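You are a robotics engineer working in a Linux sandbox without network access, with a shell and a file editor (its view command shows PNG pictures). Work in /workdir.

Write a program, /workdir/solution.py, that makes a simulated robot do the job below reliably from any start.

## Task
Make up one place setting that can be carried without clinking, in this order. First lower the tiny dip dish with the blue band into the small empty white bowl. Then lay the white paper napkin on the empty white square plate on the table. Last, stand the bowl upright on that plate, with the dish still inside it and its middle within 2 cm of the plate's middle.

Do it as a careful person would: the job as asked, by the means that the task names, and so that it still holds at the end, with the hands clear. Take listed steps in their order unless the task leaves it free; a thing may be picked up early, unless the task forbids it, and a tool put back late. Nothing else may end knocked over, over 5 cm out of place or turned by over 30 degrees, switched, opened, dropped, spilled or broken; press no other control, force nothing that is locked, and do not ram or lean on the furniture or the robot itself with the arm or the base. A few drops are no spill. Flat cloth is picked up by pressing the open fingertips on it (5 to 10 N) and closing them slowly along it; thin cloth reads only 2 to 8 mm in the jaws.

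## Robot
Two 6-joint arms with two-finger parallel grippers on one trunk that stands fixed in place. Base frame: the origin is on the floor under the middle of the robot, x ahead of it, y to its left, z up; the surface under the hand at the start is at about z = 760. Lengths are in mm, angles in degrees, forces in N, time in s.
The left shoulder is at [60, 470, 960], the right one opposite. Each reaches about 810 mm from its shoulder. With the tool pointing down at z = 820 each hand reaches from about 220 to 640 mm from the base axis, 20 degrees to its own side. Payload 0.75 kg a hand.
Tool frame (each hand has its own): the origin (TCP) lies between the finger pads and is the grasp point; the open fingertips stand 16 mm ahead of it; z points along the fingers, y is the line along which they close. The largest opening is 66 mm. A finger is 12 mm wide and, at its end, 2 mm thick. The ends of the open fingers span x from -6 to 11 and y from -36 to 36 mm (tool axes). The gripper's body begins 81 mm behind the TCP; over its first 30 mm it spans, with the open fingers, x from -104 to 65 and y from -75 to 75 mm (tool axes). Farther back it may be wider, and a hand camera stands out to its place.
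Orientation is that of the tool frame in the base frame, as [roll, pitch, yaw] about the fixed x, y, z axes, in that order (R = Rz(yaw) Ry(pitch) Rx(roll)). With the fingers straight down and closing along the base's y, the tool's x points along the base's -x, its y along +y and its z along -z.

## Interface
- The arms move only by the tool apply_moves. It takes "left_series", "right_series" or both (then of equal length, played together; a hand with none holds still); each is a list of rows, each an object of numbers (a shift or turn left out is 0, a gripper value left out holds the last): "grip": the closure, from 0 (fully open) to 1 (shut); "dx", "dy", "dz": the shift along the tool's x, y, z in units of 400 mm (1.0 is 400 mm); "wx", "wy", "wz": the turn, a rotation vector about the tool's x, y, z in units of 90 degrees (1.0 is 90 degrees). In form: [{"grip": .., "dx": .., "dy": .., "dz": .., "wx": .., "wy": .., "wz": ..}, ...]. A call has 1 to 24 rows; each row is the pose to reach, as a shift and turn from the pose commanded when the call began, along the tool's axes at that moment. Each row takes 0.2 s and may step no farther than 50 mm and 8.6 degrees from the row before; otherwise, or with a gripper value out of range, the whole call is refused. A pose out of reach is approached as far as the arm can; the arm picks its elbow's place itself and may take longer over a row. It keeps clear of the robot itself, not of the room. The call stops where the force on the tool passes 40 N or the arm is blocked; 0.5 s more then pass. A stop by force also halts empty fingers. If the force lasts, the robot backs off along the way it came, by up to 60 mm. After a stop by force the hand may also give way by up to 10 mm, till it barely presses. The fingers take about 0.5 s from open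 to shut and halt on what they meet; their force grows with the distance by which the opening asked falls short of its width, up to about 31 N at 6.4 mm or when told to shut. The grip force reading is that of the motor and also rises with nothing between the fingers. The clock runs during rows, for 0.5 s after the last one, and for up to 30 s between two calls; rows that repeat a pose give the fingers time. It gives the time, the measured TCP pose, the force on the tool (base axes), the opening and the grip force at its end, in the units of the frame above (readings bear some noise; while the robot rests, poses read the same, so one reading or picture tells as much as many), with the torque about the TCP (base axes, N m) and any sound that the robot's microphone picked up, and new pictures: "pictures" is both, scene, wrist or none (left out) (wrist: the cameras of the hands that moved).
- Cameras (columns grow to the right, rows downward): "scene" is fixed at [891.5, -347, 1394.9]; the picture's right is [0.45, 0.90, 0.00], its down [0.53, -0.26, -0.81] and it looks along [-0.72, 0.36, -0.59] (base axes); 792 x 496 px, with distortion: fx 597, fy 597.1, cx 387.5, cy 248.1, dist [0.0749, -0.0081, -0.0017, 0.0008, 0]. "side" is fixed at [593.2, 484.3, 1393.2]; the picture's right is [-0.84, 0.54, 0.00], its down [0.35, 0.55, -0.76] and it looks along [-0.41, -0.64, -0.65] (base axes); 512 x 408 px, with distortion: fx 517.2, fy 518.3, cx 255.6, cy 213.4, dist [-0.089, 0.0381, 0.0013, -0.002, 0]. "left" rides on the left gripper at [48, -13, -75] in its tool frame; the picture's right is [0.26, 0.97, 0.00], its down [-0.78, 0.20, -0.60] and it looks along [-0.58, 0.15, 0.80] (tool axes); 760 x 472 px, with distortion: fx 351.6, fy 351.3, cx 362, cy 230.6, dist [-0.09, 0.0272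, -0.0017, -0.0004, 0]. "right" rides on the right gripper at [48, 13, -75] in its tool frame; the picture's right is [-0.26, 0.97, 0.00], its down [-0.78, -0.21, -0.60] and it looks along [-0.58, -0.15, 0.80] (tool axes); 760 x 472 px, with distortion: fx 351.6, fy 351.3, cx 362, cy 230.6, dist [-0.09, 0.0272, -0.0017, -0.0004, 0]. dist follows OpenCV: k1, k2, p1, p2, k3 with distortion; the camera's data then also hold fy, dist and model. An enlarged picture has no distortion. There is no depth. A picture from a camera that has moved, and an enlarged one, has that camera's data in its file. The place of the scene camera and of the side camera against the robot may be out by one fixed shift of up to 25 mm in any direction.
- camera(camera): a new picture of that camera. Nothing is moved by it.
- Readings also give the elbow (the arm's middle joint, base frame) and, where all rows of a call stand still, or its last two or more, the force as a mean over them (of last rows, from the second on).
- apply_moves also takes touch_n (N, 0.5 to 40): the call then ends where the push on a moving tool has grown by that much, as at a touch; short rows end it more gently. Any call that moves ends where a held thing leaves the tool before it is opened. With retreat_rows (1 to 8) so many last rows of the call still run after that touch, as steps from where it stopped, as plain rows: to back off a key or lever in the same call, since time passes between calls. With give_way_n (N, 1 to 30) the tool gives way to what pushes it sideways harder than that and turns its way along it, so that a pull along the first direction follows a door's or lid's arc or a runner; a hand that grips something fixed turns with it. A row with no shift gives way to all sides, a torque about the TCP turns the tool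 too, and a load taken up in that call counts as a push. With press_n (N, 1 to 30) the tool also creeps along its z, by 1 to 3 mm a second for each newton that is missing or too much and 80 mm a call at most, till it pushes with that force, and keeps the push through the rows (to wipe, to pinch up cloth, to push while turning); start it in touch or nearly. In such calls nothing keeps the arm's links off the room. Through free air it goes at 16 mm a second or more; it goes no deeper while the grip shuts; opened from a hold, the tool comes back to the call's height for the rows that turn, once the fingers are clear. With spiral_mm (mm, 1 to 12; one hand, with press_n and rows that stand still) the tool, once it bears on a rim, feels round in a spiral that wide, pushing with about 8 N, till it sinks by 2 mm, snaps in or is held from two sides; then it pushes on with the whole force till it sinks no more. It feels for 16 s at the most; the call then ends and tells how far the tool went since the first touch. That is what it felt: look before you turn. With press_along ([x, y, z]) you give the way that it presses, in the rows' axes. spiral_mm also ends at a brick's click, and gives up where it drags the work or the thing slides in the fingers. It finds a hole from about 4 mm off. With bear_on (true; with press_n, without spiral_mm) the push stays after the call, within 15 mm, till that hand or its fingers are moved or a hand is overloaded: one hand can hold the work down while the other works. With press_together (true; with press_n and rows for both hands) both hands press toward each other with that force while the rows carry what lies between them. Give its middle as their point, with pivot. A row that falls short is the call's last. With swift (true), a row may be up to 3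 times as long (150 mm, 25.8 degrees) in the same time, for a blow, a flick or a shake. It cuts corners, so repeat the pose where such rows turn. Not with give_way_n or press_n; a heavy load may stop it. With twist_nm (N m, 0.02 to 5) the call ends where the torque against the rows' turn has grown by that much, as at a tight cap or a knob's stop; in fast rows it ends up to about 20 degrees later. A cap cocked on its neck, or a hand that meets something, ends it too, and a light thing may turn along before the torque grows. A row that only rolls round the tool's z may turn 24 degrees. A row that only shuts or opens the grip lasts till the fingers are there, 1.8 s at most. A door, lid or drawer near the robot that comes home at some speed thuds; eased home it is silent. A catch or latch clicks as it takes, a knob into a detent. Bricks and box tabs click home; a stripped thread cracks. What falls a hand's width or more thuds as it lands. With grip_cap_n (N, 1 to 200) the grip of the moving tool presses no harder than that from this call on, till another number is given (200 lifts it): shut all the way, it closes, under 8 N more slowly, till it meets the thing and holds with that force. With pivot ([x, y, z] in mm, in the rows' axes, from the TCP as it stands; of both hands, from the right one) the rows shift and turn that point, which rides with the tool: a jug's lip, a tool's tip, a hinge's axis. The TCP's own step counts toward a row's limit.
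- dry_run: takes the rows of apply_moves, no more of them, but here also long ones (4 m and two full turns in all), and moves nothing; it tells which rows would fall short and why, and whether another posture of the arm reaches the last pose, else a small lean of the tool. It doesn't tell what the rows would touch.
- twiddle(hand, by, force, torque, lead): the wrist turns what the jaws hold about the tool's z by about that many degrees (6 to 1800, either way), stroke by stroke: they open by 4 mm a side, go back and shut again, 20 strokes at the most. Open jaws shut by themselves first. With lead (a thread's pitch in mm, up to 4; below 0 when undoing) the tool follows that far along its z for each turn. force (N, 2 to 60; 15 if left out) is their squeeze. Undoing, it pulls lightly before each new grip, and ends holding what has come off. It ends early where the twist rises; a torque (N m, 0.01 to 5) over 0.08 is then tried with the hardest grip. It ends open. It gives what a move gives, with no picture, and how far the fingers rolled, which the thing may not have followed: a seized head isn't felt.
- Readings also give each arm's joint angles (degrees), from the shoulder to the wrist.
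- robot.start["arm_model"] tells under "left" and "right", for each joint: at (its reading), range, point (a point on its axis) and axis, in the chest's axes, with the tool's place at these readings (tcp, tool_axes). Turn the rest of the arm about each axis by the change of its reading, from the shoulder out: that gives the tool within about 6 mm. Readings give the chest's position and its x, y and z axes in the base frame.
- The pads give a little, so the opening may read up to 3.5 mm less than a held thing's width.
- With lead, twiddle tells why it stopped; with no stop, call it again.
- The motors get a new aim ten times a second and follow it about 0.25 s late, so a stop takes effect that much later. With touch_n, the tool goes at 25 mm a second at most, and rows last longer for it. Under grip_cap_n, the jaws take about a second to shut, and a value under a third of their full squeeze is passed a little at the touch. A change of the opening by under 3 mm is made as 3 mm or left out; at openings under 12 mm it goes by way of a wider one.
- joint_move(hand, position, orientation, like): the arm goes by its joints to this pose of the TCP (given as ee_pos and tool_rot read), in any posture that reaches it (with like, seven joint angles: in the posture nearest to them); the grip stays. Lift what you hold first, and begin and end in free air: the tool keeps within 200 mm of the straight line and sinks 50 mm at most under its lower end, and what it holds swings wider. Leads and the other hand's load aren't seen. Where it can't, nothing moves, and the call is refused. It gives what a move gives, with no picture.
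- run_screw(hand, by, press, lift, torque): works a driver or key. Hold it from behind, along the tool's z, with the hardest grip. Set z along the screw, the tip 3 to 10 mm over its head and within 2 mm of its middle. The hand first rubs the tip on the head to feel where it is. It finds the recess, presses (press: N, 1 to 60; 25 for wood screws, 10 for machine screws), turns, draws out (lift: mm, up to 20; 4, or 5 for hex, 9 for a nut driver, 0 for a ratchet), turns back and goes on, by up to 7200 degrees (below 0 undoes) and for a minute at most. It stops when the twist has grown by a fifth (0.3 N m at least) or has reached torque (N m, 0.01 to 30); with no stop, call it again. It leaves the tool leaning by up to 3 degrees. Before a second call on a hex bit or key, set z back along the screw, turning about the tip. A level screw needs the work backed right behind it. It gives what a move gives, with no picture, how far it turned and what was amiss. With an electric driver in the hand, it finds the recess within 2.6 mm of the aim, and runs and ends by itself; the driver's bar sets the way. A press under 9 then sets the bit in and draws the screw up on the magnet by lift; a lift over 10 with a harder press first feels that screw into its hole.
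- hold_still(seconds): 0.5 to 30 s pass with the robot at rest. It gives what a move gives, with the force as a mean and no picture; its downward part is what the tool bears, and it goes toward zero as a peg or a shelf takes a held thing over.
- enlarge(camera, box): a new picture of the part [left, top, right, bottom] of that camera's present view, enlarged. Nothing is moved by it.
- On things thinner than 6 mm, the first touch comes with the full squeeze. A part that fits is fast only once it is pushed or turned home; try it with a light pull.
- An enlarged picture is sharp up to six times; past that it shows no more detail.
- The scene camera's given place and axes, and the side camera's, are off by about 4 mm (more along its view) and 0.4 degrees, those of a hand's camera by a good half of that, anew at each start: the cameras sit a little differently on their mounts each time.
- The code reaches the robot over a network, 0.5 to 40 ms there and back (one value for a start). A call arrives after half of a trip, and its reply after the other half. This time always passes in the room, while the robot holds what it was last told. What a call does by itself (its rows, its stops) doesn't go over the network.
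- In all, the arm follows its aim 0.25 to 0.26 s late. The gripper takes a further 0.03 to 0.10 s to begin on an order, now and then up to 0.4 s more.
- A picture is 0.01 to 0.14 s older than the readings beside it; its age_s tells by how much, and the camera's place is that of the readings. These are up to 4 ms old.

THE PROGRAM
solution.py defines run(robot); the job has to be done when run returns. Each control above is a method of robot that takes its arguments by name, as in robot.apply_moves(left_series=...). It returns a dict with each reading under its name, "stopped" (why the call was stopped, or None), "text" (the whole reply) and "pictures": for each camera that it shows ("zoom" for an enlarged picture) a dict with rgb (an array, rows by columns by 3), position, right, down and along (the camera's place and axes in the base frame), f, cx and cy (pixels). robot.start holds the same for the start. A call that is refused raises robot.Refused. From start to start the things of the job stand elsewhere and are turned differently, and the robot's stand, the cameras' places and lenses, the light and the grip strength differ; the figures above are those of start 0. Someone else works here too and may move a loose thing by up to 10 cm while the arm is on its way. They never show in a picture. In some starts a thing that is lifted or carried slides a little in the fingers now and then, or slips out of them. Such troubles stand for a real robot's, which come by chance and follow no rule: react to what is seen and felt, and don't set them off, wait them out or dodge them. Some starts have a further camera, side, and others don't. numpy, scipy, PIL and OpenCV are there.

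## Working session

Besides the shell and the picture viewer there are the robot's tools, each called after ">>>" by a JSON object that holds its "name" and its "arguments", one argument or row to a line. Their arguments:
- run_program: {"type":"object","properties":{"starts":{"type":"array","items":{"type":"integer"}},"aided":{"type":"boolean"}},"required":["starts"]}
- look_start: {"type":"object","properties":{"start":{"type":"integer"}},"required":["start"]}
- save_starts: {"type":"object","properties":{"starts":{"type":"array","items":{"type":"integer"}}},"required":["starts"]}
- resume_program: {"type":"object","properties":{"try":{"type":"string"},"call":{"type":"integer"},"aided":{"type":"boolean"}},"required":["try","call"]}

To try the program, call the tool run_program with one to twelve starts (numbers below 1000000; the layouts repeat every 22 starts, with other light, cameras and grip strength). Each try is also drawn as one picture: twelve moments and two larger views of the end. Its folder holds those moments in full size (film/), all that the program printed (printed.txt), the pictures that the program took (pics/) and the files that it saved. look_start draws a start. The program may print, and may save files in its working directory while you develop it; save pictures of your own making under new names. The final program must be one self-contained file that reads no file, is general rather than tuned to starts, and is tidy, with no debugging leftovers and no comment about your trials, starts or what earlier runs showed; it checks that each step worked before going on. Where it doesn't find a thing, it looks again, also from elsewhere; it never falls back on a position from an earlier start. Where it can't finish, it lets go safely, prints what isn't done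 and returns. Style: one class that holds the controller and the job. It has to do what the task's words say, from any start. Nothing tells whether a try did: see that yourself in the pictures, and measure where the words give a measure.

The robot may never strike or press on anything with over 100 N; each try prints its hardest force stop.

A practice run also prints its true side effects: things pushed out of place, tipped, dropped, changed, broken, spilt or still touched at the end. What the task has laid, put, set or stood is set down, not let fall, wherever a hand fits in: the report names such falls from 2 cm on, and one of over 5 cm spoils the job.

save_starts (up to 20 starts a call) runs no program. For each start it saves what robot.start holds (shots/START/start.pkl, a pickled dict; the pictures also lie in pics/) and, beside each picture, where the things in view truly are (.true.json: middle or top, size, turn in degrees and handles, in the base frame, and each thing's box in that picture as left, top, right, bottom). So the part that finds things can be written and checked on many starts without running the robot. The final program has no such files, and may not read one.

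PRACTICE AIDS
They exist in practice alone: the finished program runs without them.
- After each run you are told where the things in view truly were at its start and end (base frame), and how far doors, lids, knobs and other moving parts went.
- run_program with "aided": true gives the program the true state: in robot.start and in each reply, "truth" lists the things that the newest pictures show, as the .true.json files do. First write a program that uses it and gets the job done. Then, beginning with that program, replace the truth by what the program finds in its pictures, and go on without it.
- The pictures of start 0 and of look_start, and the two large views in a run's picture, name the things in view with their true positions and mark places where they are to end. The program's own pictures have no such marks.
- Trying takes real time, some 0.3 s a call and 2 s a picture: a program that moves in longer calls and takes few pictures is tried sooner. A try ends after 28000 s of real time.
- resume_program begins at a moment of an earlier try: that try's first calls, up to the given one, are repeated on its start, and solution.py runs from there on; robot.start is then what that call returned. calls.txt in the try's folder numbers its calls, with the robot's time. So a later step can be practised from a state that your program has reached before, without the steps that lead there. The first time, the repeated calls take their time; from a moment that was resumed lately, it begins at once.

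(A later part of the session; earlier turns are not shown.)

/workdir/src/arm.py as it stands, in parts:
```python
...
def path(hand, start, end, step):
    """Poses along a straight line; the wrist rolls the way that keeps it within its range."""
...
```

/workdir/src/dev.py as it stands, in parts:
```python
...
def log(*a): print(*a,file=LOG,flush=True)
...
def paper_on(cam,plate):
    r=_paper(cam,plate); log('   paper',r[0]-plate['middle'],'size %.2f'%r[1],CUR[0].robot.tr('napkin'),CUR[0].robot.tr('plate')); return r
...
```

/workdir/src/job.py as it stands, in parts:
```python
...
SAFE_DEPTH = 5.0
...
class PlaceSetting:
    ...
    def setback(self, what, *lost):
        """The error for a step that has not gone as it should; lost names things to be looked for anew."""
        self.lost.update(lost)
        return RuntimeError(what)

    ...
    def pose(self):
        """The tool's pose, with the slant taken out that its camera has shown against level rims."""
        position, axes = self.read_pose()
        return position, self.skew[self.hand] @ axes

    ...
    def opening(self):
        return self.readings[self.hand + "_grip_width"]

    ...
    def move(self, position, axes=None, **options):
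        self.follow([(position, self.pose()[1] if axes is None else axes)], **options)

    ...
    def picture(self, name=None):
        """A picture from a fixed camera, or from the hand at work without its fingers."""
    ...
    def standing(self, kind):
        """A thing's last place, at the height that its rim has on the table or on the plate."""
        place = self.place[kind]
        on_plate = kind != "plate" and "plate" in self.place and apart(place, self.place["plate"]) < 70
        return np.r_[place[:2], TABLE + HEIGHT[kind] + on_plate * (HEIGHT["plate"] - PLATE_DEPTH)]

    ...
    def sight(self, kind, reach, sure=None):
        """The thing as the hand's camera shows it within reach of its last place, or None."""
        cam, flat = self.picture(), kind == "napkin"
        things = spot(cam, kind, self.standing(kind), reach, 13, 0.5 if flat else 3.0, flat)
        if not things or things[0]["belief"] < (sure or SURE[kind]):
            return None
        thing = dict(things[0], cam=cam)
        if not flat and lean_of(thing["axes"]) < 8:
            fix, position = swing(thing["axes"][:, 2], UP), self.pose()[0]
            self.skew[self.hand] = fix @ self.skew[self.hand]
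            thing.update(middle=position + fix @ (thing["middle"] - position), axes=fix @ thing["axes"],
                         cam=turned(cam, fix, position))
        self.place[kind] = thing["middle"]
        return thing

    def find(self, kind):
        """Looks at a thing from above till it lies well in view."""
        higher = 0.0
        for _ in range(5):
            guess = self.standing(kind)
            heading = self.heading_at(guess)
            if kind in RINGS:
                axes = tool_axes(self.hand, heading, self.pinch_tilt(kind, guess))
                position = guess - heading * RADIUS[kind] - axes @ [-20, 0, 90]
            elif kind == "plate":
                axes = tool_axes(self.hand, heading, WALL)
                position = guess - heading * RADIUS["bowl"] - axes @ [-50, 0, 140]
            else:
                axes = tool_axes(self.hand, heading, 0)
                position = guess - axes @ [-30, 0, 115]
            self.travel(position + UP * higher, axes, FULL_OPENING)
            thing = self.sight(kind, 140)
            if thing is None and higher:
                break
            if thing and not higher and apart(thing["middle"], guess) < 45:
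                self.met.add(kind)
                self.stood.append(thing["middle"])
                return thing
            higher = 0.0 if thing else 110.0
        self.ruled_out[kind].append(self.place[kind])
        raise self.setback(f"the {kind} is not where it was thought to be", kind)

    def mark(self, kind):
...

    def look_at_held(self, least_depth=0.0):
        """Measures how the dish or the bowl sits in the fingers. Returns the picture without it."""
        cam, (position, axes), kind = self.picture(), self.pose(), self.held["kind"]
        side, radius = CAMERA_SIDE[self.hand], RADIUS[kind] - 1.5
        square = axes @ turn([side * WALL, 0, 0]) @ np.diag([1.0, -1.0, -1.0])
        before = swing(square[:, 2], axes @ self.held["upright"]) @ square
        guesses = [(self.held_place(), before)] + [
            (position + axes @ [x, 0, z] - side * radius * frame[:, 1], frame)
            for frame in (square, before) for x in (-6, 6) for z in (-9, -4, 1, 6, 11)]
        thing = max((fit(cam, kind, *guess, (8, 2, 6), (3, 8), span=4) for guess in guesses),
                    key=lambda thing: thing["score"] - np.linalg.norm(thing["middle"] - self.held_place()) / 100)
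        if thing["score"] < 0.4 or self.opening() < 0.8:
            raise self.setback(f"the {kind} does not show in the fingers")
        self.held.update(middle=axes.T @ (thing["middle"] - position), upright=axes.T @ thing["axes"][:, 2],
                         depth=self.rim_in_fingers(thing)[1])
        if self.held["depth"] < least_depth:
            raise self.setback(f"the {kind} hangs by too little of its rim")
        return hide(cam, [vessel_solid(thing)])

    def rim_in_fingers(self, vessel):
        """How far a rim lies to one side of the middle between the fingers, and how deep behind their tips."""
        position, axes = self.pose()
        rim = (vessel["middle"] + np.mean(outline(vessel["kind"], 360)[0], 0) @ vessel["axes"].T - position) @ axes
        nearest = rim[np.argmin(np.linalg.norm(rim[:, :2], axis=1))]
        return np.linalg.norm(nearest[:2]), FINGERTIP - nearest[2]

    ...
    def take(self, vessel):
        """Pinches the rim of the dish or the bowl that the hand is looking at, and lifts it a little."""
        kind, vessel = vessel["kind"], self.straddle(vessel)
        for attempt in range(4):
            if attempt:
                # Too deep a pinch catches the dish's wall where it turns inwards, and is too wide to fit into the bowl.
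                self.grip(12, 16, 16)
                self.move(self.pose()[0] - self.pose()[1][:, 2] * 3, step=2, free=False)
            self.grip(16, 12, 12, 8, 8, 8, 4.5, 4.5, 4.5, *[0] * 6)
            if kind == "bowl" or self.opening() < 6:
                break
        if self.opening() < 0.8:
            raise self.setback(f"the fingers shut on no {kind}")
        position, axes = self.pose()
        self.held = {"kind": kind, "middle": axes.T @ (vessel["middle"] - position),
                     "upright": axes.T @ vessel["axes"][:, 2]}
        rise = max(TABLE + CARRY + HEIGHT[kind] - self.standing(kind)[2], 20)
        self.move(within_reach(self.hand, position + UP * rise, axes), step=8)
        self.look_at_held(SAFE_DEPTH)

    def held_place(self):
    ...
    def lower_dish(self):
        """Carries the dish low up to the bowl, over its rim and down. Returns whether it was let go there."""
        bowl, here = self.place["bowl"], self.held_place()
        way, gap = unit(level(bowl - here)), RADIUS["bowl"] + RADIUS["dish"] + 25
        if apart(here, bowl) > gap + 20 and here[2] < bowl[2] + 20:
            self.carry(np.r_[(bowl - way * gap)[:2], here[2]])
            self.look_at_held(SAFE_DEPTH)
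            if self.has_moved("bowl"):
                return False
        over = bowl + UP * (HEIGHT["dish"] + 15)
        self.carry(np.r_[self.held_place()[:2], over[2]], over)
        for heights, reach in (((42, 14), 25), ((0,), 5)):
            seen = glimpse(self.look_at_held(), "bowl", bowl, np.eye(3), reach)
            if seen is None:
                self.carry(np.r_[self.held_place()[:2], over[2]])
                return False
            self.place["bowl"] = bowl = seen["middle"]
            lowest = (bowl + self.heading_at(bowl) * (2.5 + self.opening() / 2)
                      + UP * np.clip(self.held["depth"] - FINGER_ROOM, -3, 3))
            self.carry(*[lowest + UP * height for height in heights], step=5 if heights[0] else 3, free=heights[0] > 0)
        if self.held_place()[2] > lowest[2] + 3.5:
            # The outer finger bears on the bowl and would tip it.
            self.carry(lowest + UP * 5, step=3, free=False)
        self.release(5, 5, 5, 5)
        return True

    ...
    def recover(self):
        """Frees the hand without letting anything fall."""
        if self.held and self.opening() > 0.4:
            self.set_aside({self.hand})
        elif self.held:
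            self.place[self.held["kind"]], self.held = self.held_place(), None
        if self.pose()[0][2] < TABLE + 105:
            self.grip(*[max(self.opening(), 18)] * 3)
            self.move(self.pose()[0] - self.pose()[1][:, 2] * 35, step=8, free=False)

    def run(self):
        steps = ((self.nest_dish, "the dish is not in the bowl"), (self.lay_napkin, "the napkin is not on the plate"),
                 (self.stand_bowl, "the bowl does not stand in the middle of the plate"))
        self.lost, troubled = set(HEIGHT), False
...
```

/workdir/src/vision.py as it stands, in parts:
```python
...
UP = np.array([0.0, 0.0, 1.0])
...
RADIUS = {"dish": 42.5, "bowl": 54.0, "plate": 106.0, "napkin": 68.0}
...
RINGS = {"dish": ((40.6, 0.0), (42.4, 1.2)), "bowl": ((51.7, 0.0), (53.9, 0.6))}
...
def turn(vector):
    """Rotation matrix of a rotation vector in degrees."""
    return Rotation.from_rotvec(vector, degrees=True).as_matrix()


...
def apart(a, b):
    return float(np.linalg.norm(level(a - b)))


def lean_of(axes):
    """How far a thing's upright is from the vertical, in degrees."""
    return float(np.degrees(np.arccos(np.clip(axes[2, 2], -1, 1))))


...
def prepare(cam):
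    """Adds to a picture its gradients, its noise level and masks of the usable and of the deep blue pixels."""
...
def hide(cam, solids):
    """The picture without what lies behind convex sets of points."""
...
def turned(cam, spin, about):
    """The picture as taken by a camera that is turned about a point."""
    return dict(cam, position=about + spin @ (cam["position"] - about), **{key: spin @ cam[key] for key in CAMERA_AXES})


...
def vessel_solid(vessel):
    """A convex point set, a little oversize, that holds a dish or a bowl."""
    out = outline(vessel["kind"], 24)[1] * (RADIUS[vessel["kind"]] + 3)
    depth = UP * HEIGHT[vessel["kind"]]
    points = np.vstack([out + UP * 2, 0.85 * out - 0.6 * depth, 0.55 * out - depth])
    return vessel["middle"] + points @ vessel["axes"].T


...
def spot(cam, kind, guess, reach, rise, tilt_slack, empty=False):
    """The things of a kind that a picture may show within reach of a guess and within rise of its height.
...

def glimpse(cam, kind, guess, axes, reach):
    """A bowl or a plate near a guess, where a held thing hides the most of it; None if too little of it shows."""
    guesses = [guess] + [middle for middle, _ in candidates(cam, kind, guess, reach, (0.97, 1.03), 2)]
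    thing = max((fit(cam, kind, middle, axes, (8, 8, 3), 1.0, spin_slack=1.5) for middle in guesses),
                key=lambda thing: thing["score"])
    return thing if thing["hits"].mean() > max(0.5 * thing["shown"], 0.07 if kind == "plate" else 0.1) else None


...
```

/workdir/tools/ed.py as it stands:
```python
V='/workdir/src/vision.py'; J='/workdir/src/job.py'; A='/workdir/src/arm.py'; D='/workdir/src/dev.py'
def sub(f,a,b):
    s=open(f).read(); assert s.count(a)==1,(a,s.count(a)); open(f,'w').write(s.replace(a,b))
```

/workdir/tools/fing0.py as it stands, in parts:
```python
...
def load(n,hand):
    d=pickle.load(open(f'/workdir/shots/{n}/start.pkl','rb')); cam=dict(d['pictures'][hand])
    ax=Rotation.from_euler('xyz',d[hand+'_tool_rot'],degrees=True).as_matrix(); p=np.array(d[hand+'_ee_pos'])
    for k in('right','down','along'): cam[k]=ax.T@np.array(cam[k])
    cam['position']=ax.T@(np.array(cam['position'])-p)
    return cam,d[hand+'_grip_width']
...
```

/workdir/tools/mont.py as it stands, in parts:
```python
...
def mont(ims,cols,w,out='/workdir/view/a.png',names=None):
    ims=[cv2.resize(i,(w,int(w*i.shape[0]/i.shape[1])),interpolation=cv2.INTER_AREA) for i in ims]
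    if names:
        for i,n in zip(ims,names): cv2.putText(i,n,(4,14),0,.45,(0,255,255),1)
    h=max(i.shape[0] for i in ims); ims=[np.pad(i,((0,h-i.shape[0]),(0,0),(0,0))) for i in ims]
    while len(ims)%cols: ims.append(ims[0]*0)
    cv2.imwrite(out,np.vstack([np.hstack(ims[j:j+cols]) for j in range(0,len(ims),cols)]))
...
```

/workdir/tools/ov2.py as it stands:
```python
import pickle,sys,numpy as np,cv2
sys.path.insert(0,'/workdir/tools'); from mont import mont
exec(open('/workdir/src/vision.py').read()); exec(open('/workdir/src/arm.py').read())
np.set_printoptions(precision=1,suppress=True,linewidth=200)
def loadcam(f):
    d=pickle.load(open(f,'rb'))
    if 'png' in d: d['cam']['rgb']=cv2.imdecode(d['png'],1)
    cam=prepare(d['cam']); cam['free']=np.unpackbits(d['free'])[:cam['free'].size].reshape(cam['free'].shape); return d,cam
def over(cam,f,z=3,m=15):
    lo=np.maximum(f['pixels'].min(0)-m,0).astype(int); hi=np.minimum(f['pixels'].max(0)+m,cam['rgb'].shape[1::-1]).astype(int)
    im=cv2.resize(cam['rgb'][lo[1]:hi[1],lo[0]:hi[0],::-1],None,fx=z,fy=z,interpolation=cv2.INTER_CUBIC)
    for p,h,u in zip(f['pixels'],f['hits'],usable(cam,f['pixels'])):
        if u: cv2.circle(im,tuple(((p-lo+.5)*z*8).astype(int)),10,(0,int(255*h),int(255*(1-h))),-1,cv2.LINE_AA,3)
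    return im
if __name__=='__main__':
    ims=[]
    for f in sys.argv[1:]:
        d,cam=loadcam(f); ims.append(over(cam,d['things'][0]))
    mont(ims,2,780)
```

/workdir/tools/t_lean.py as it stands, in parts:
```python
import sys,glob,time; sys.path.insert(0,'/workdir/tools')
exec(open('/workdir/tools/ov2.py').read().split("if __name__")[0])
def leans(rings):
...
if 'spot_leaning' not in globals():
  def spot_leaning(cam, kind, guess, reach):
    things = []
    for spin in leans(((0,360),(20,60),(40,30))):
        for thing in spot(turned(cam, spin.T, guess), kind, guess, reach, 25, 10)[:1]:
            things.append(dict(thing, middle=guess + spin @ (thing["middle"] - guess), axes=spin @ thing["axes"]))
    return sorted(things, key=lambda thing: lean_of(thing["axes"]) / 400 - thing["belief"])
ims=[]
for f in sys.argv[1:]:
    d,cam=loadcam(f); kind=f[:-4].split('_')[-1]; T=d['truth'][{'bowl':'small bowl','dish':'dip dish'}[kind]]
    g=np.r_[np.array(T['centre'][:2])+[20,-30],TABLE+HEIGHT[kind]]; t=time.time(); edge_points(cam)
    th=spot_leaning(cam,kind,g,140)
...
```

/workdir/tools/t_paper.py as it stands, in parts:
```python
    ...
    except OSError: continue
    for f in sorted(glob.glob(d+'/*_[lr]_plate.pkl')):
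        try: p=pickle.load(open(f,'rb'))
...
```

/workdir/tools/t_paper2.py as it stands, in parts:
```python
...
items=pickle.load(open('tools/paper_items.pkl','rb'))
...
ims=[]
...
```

```bash
cd /workdir && python3 - <<'EOF'
s=open('tools/t_lean.py').read()
s=s.replace("""        for thing in spot(turned""","""        if (cam["position"]-guess)@spin[:,2]<45: continue
        for thing in spot(turned""")
open('tools/t_lean.py','w').write(s)
EOF
sed -n 127,150p runs/032_start106/log.txt | cut -c1-120; python3 tools/t_lean.py runs/042_start214/{58,59,62,64}_r_bowl.pkl runs/032_start106/{117,118,119,122,124,130}_r_bowl.pkl
```

```text
!!!! SETBACK stopped in row 12 (right hand): the held thing left the tool; the commanded pose is now the measured one ()
[127 t188] right recover 
[130 t192] right stand_bowl 
   73_r_plate b0.82 s0.82 v0.90 [ 320.6 -178.3  778. ] lean 0.4 T:plate [ 317 -178  770] tilt 0
   74_r_bowl b0.26 s0.26 v0.88 [ 311.2 -202.8  829.3] lean 0.3 T:bowl [247 -50 797] tilt 43
   75_scene_plate b0.96 s0.96 v1.00 [ 320.2 -157.4  783.9] lean 0.1 T:plate [ 317 -178  770] tilt 0
   76_side_plate b0.96 s0.96 v1.00 [ 321.3 -171.6  788.8] lean 0.2 T:plate [ 317 -178  770] tilt 0
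   77_r_bowl b0.37 s0.37 v0.66 [ 274.2 -189.6  833.3] lean 0.3 T:bowl [247 -50 797] tilt 43
   78_r_bowl b0.41 s0.51 v0.62 [233.3 -55.8 835.5] lean 0.8 T:bowl [247 -50 797] tilt 43
!!!! SETBACK the bowl is not where it was thought to be ('bowl',)
[138 t198] right recover 
[138 t198] right survey 
   79_scene_bowl b0.48 s0.48 v1.00 [251.  -29.8 819.3] lean 0.3 T:bowl [247 -50 797] tilt 43
   80_side_bowl b0.53 s0.53 v1.00 [256.6 -60.5 833.4] lean 0.4 T:bowl [247 -50 797] tilt 43
    {'bowl': array([254. , -46.6, 817. ]), 'dish': array([267. ,  43.6, 799.6]), 'napkin': array([ 321.9, -160.3,  766.1
[141 t201] left stand_bowl 
   81_r_plate b0.84 s0.84 v0.90 [ 321.4 -174.6  776.8] lean 0.1 T:plate [ 317 -178  770] tilt 0
   82_r_bowl b0.30 s0.30 v0.86 [ 311.7 -199.8  828.8] lean 0.2 T:bowl [247 -50 797] tilt 43
   83_scene_plate b0.97 s0.97 v1.00 [ 320.5 -157.3  784.3] lean 0.1 T:plate [ 317 -178  770] tilt 0
   84_side_plate b0.96 s0.96 v1.00 [ 321.  -171.4  788.5] lean 0.1 T:plate [ 317 -178  770] tilt 0
   85_r_bowl b0.00 s0.40 v1.00 [235.8 -40.  792.5] lean 1.5 T:bowl [247 -50 797] tilt 43
   86_r_bowl b0.46 s0.46 v1.00 [233.9 -45.  827. ] lean 1.1 T:bowl [247 -50 797] tilt 43
   87_r_bowl b0.35 s0.38 v0.90 [245.7 -43.  796.4] lean 1.9 T:bowl [247 -50 797] tilt 43
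   88_r_bowl b0.50 s0.50 v1.00 [235.4 -49.7 825.1] lean 2.1 T:bowl [247 -50 797] tilt 43
042_start214/58_r_bowl.pkl T [401.0, 2.0, 794.0] 15 1.8s
     b0.65 s0.65 [401.   28.7 809.1] lean 12 [-7.2 19.1]
     b0.63 s0.63 [403.3  34.6 801. ] lean 10 [-4.5 16.3]
     b0.59 s0.59 [409.6  26.2 787.3] lean 26 [-43.2  -4.4]
042_start214/59_r_bowl.pkl T [401.0, 2.0, 794.0] 15 2.2s
     b0.78 s0.78 [395.7  28.5 823.8] lean 6 [-0.8 10.5]
     b0.64 s0.64 [406.7  39.3 797.4] lean 8 [-13.9   0.8]
     b0.55 s0.55 [406.9  40.3 798.3] lean 10 [-9.5 14.7]
042_start214/62_r_bowl.pkl T [401.0, 2.0, 794.0] 15 1.9s
     b0.65 s0.65 [403.8  19.1 812.7] lean 6 [-3.4  9. ]
     b0.68 s0.68 [408.8  28.5 778.1] lean 23 [-37.3  -9.6]
     b0.61 s0.61 [403.7  20.1 797.7] lean 16 [-26.6  -9.1]
042_start214/64_r_bowl.pkl T [401.0, 2.0, 794.0] 15 2.1s
     b0.85 s0.85 [397.3  21.6 823.4] lean 7 [-1.  12.2]
     b0.69 s0.69 [412.5  30.8 807.1] lean 5 [-7.3  4.3]
     b0.61 s0.61 [400.9  21.3 807.3] lean 17 [-28.3   4.2]
032_start106/117_r_bowl.pkl T [247.0, -50.0, 797.0] 43 2.2s
     b0.67 s0.67 [ 305.7 -125.6  843.6] lean 44 [ 9.1 69.4]
     b0.61 s0.61 [245.4 -40.1 817.5] lean 35 [ 45.1 -34.8]
     b0.64 s0.64 [ 284.8 -128.4  865. ] lean 49 [-0.3 75.1]
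032_start106/118_r_bowl.pkl T [247.0, -50.0, 797.0] 43 2.0s
     b0.62 s0.62 [ 283.1 -121.   823.8] lean 41 [-1.1 65.8]
     b0.60 s0.60 [227.9 -42.9 814.5] lean 36 [-58.7   6.5]
     b0.57 s0.57 [233.6 -41.9 804.5] lean 25 [-41.8  -3.7]
032_start106/119_r_bowl.pkl T [247.0, -50.0, 797.0] 43 1.9s
     b0.57 s0.57 [247.3 -37.9 775.9] lean 14 [22.4  9.5]
     b0.54 s0.54 [236.4 -38.1 786.6] lean 5 [ 5.5 -6.2]
     b0.62 s0.63 [236.7 -48.4 819. ] lean 37 [ 25.3 -55.3]
032_start106/122_r_bowl.pkl T [247.0, -50.0, 797.0] 43 1.9s
     b0.44 s0.44 [231.6 -28.6 791.4] lean 4 [ 5.5 -3.5]
     b0.43 s0.43 [240.4 -25.4 793.9] lean 16 [25.8  9.9]
     b0.46 s0.46 [ 357.5 -151.3  866.7] lean 45 [33.6 62.8]
032_start106/124_r_bowl.pkl T [247.0, -50.0, 797.0] 43 1.9s
     b0.59 s0.59 [229.6 -36.  785.9] lean 15 [-24.1 -10.1]
     b0.56 s0.56 [230.3 -27.7 774.4] lean 15 [ 3.8 26.1]
     b0.56 s0.56 [227.5 -22.9 772.3] lean 14 [-20.3  13.9]
032_start106/130_r_bowl.pkl T [247.0, -50.0, 797.0] 43 2.2s
     b0.69 s0.69 [242.2 -43.  824.4] lean 31 [ 41.2 -30.2]
     b0.72 s0.72 [ 308.  -122.7  841.5] lean 47 [12.2 71.9]
     b0.61 s0.65 [238.1 -57.8 866.9] lean 29 [48.9  1.9]
```

View /workdir/view/a.png

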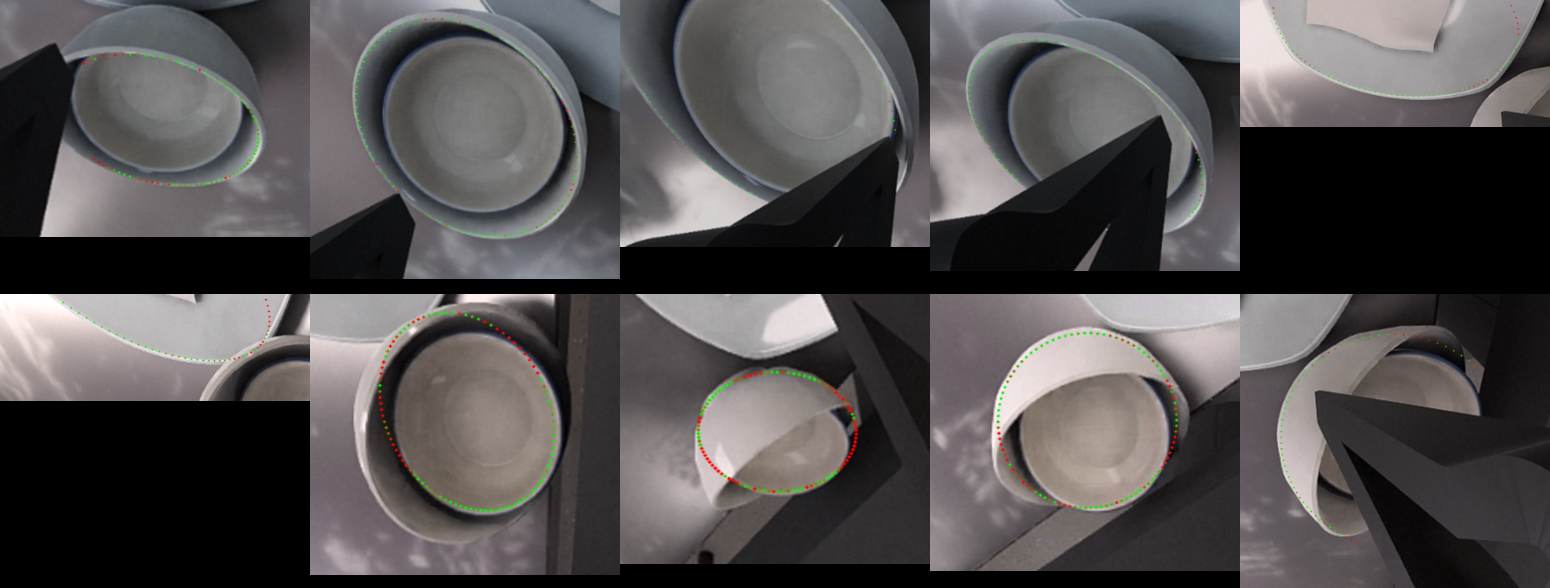

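```bash
cd /workdir && cat > tools/t_fin.py <<'EOF'
import sys,glob,time,json,re; sys.path.insert(0,'/workdir/tools')
exec(open('/workdir/tools/ov2.py').read().split("if __name__")[0])
def check(cam,plate):
    seat=plate['middle']+UP*46.5; b=spot(cam,'bowl',seat,25,6,2.0)
    if not b or b[0]['belief']<.45: return None
    m,size=paper_on(hide(cam,[vessel_solid(b[0])]),plate); return size
out=[];ims=[]
for d in sorted(glob.glob('runs/03[0-9]*')+glob.glob('runs/042*')):
    fs=sorted(glob.glob(d+'/*_[lr]_plate.pkl'),key=lambda f:int(f.split('/')[-1].split('_')[0]))
    if not fs or 'END [True, True, True]' not in open(d+'/log.txt').read(): continue
    dd,cam=loadcam(fs[-1]); s=check(cam,dd['things'][0]); out.append('%s:%s'%(d[5:].replace('start',''),'-' if s is None else '%.2f'%s))
    if s is not None and s<.1: ims.append(over(cam,dd['things'][0],1.0 and 1))
print(' '.join(out))
f='runs/041_start214/pics/135_right'; j=json.load(open(f+'.json')); cam=prepare({**{k:np.array(v) if isinstance(v,list) else v for k,v in j.items()},'rgb':cv2.imread(f+'.png')[:,:,::-1]})
p=spot(cam,'plate',np.array([370,-126,780.]),60,13,3.0)[0]; print(p['belief'],check(cam,p)); ims.append(over(cam,p,1))
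mont(ims[-10:],5,310)
EOF
python3 tools/t_fin.py
```

```text
032_100:0.00 032_101:0.00 032_102:0.00 032_103:0.00 032_104:0.14 032_105:0.00 032_14:0.00 032_6:0.00 032_7:0.00 037_104:0.07 037_106:0.00 037_107:0.28 037_108:0.00 037_109:0.00 037_110:0.00 037_111:0.11 037_112:0.00 037_6:0.00 037_7:0.05 038_113:0.07 038_114:0.00 038_115:0.00 038_116:0.00 038_117:0.00 038_118:0.00 038_119:0.00 039_18:0.00 039_37:0.00 039_6:0.00 042_214:- 042_215:0.00
0.6682581229265739 0.0
```

View /workdir/view/a.png

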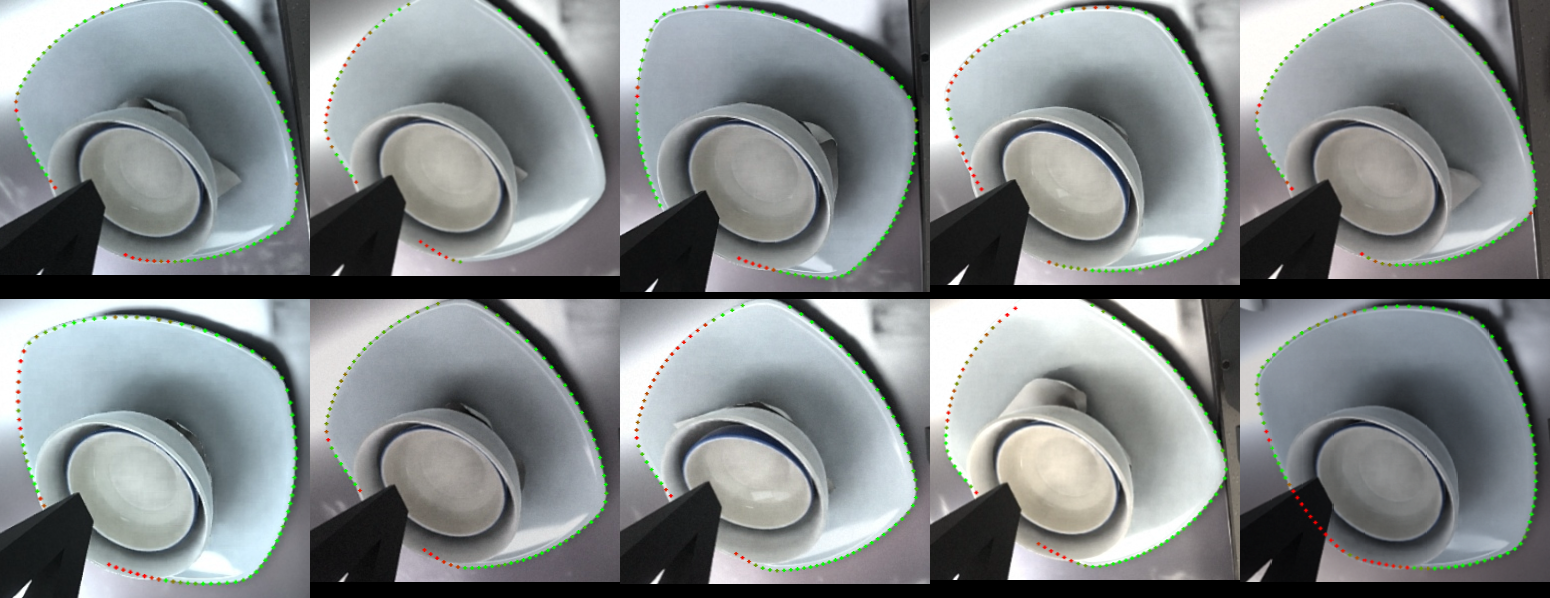

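```bash
cd /workdir && cat > /tmp/e3.py <<'EOF'
exec(open('/workdir/tools/ed.py').read())
sub(V,'''def glimpse(cam''','''def spot_leaning(cam, kind, guess, reach):
    """Like spot, for a dish or a bowl that may lean on something."""
    things = []
    for spin in [np.eye(3)] + [turn(turn(UP * way) @ [16, 0, 0]) for way in range(0, 360, 60)]:
        things += [dict(thing, middle=guess + spin @ (thing["middle"] - guess), axes=spin @ thing["axes"])
                   for thing in spot(turned(cam, spin.T, guess), kind, guess, reach, 15, 6.0)]
    return sorted(things, key=lambda thing: lean_of(thing["axes"]) / 400 - thing["belief"])


def glimpse(cam''')
sub(J,'''        """The thing as the hand's camera shows it within reach of its last place, or None."""
        cam, flat = self.picture(), kind == "napkin"
        things = spot(cam, kind, self.standing(kind), reach, 13, 0.5 if flat else 3.0, flat)
''','''        """The thing as the hand's camera shows it within reach of its last place, or None.

        A rim that has to be level also tells the slant of the hand.
        """
        cam, guess, flat = self.picture(), self.standing(kind), kind == "napkin"
        may_lean = kind in RINGS and apart(guess, self.place["plate"]) < RADIUS["plate"] + RADIUS[kind] + 10
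        if may_lean:
            things = spot_leaning(cam, kind, guess, reach)
        else:
            things = spot(cam, kind, guess, reach, 13, 0.5 if flat else 3.0, flat)
''')
sub(J,'''        if not flat and lean_of(thing["axes"]) < 8:''','''        if not flat and not may_lean and lean_of(thing["axes"]) < 8:''')
sub(J,'''        self.ruled_out[kind].append(self.place[kind])
''','''        self.ruled_out[kind].append(self.place[kind])
        self.skew[self.hand] = np.eye(3)
''')
sub(J,'''    def look_at_held(self, least_depth=0.0):
        """Measures how the dish or the bowl sits in the fingers. Returns the picture without it."""
''','''    def look_at_held(self, over_goal=False):
        """Measures how the dish or the bowl sits in the fingers. Returns the picture without it.

        One that hangs loose is not carried any farther; over its goal it may still be lowered.
        """
''')
sub(J,'''        if thing["score"] < 0.4 or self.opening() < 0.8:
            raise self.setback(f"the {kind} does not show in the fingers")
        self.held.update(middle=axes.T @ (thing["middle"] - position), upright=axes.T @ thing["axes"][:, 2],
                         depth=self.rim_in_fingers(thing)[1])
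        if self.held["depth"] < least_depth:
            raise self.setback(f"the {kind} hangs by too little of its rim")
        return hide''','''        if self.opening() < 0.8:
            raise self.setback(f"the {kind} has left the fingers")
        depth = self.rim_in_fingers(thing)[1]
        if thing["score"] > 0.45 and depth > SAFE_DEPTH:
            self.held.update(middle=axes.T @ (thing["middle"] - position), upright=axes.T @ thing["axes"][:, 2],
                             depth=depth)
        elif not over_goal:
            raise self.setback(f"the {kind} hangs loose in the fingers")
        return hide''')
s=open(J).read()
s=s.replace("self.look_at_held(SAFE_DEPTH)","self.look_at_held(@)").replace("self.look_at_held()","self.look_at_held(over_goal=True)").replace("self.look_at_held(@)","self.look_at_held()")
open(J,'w').write(s)
sub(J,'''            self.move(self.pose()[0] - self.pose()[1][:, 2] * 35, step=8, free=False)
''','''            self.move(self.pose()[0] - self.pose()[1][:, 2] * 35, step=8, free=False)
        if self.done[1] and apart(self.place["bowl"], self.place["plate"]) > RADIUS["plate"] + RADIUS["bowl"]:
            # The napkin may have been dragged along, and only shows while the bowl is off the plate.
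            self.done[1] = False
''')
EOF
python3 /tmp/e3.py; grep -n "look_at_held" src/job.py; cat runs/0{3,4}*/log.txt | grep -B1 -A1 "rim_in_fingers" | grep -B2 "^    held" | grep " s0" | sed 's/.*_\(dish\|bowl\) b0.00 s\([0-9.]*\).*/\1 \2/' | sort | uniq -c | awk '$3<0.62{printf "%s:%s x%s  ",$2,$3,$1}'; echo;  cat runs/0{3,4}*/log.txt | grep -B1 "^    held" | grep rim_in | sed 's/.*\[ *[0-9.]* *\([-0-9.]*\) *\].*/\1/' | sort -n | head -12 | tr '\n' ' '
```

```text
334:    def look_at_held(self, over_goal=False):
497:        self.look_at_held()
615:            self.look_at_held()
621:            seen = glimpse(self.look_at_held(over_goal=True), "bowl", bowl, np.eye(3), reach)
683:        cam = self.look_at_held(over_goal=True)
bowl:0.60 x1  
6.6 6.9 7.3 7.5 7.7 8.2 8.3 8.4 8.6 8.7 8.7 8.7 
```

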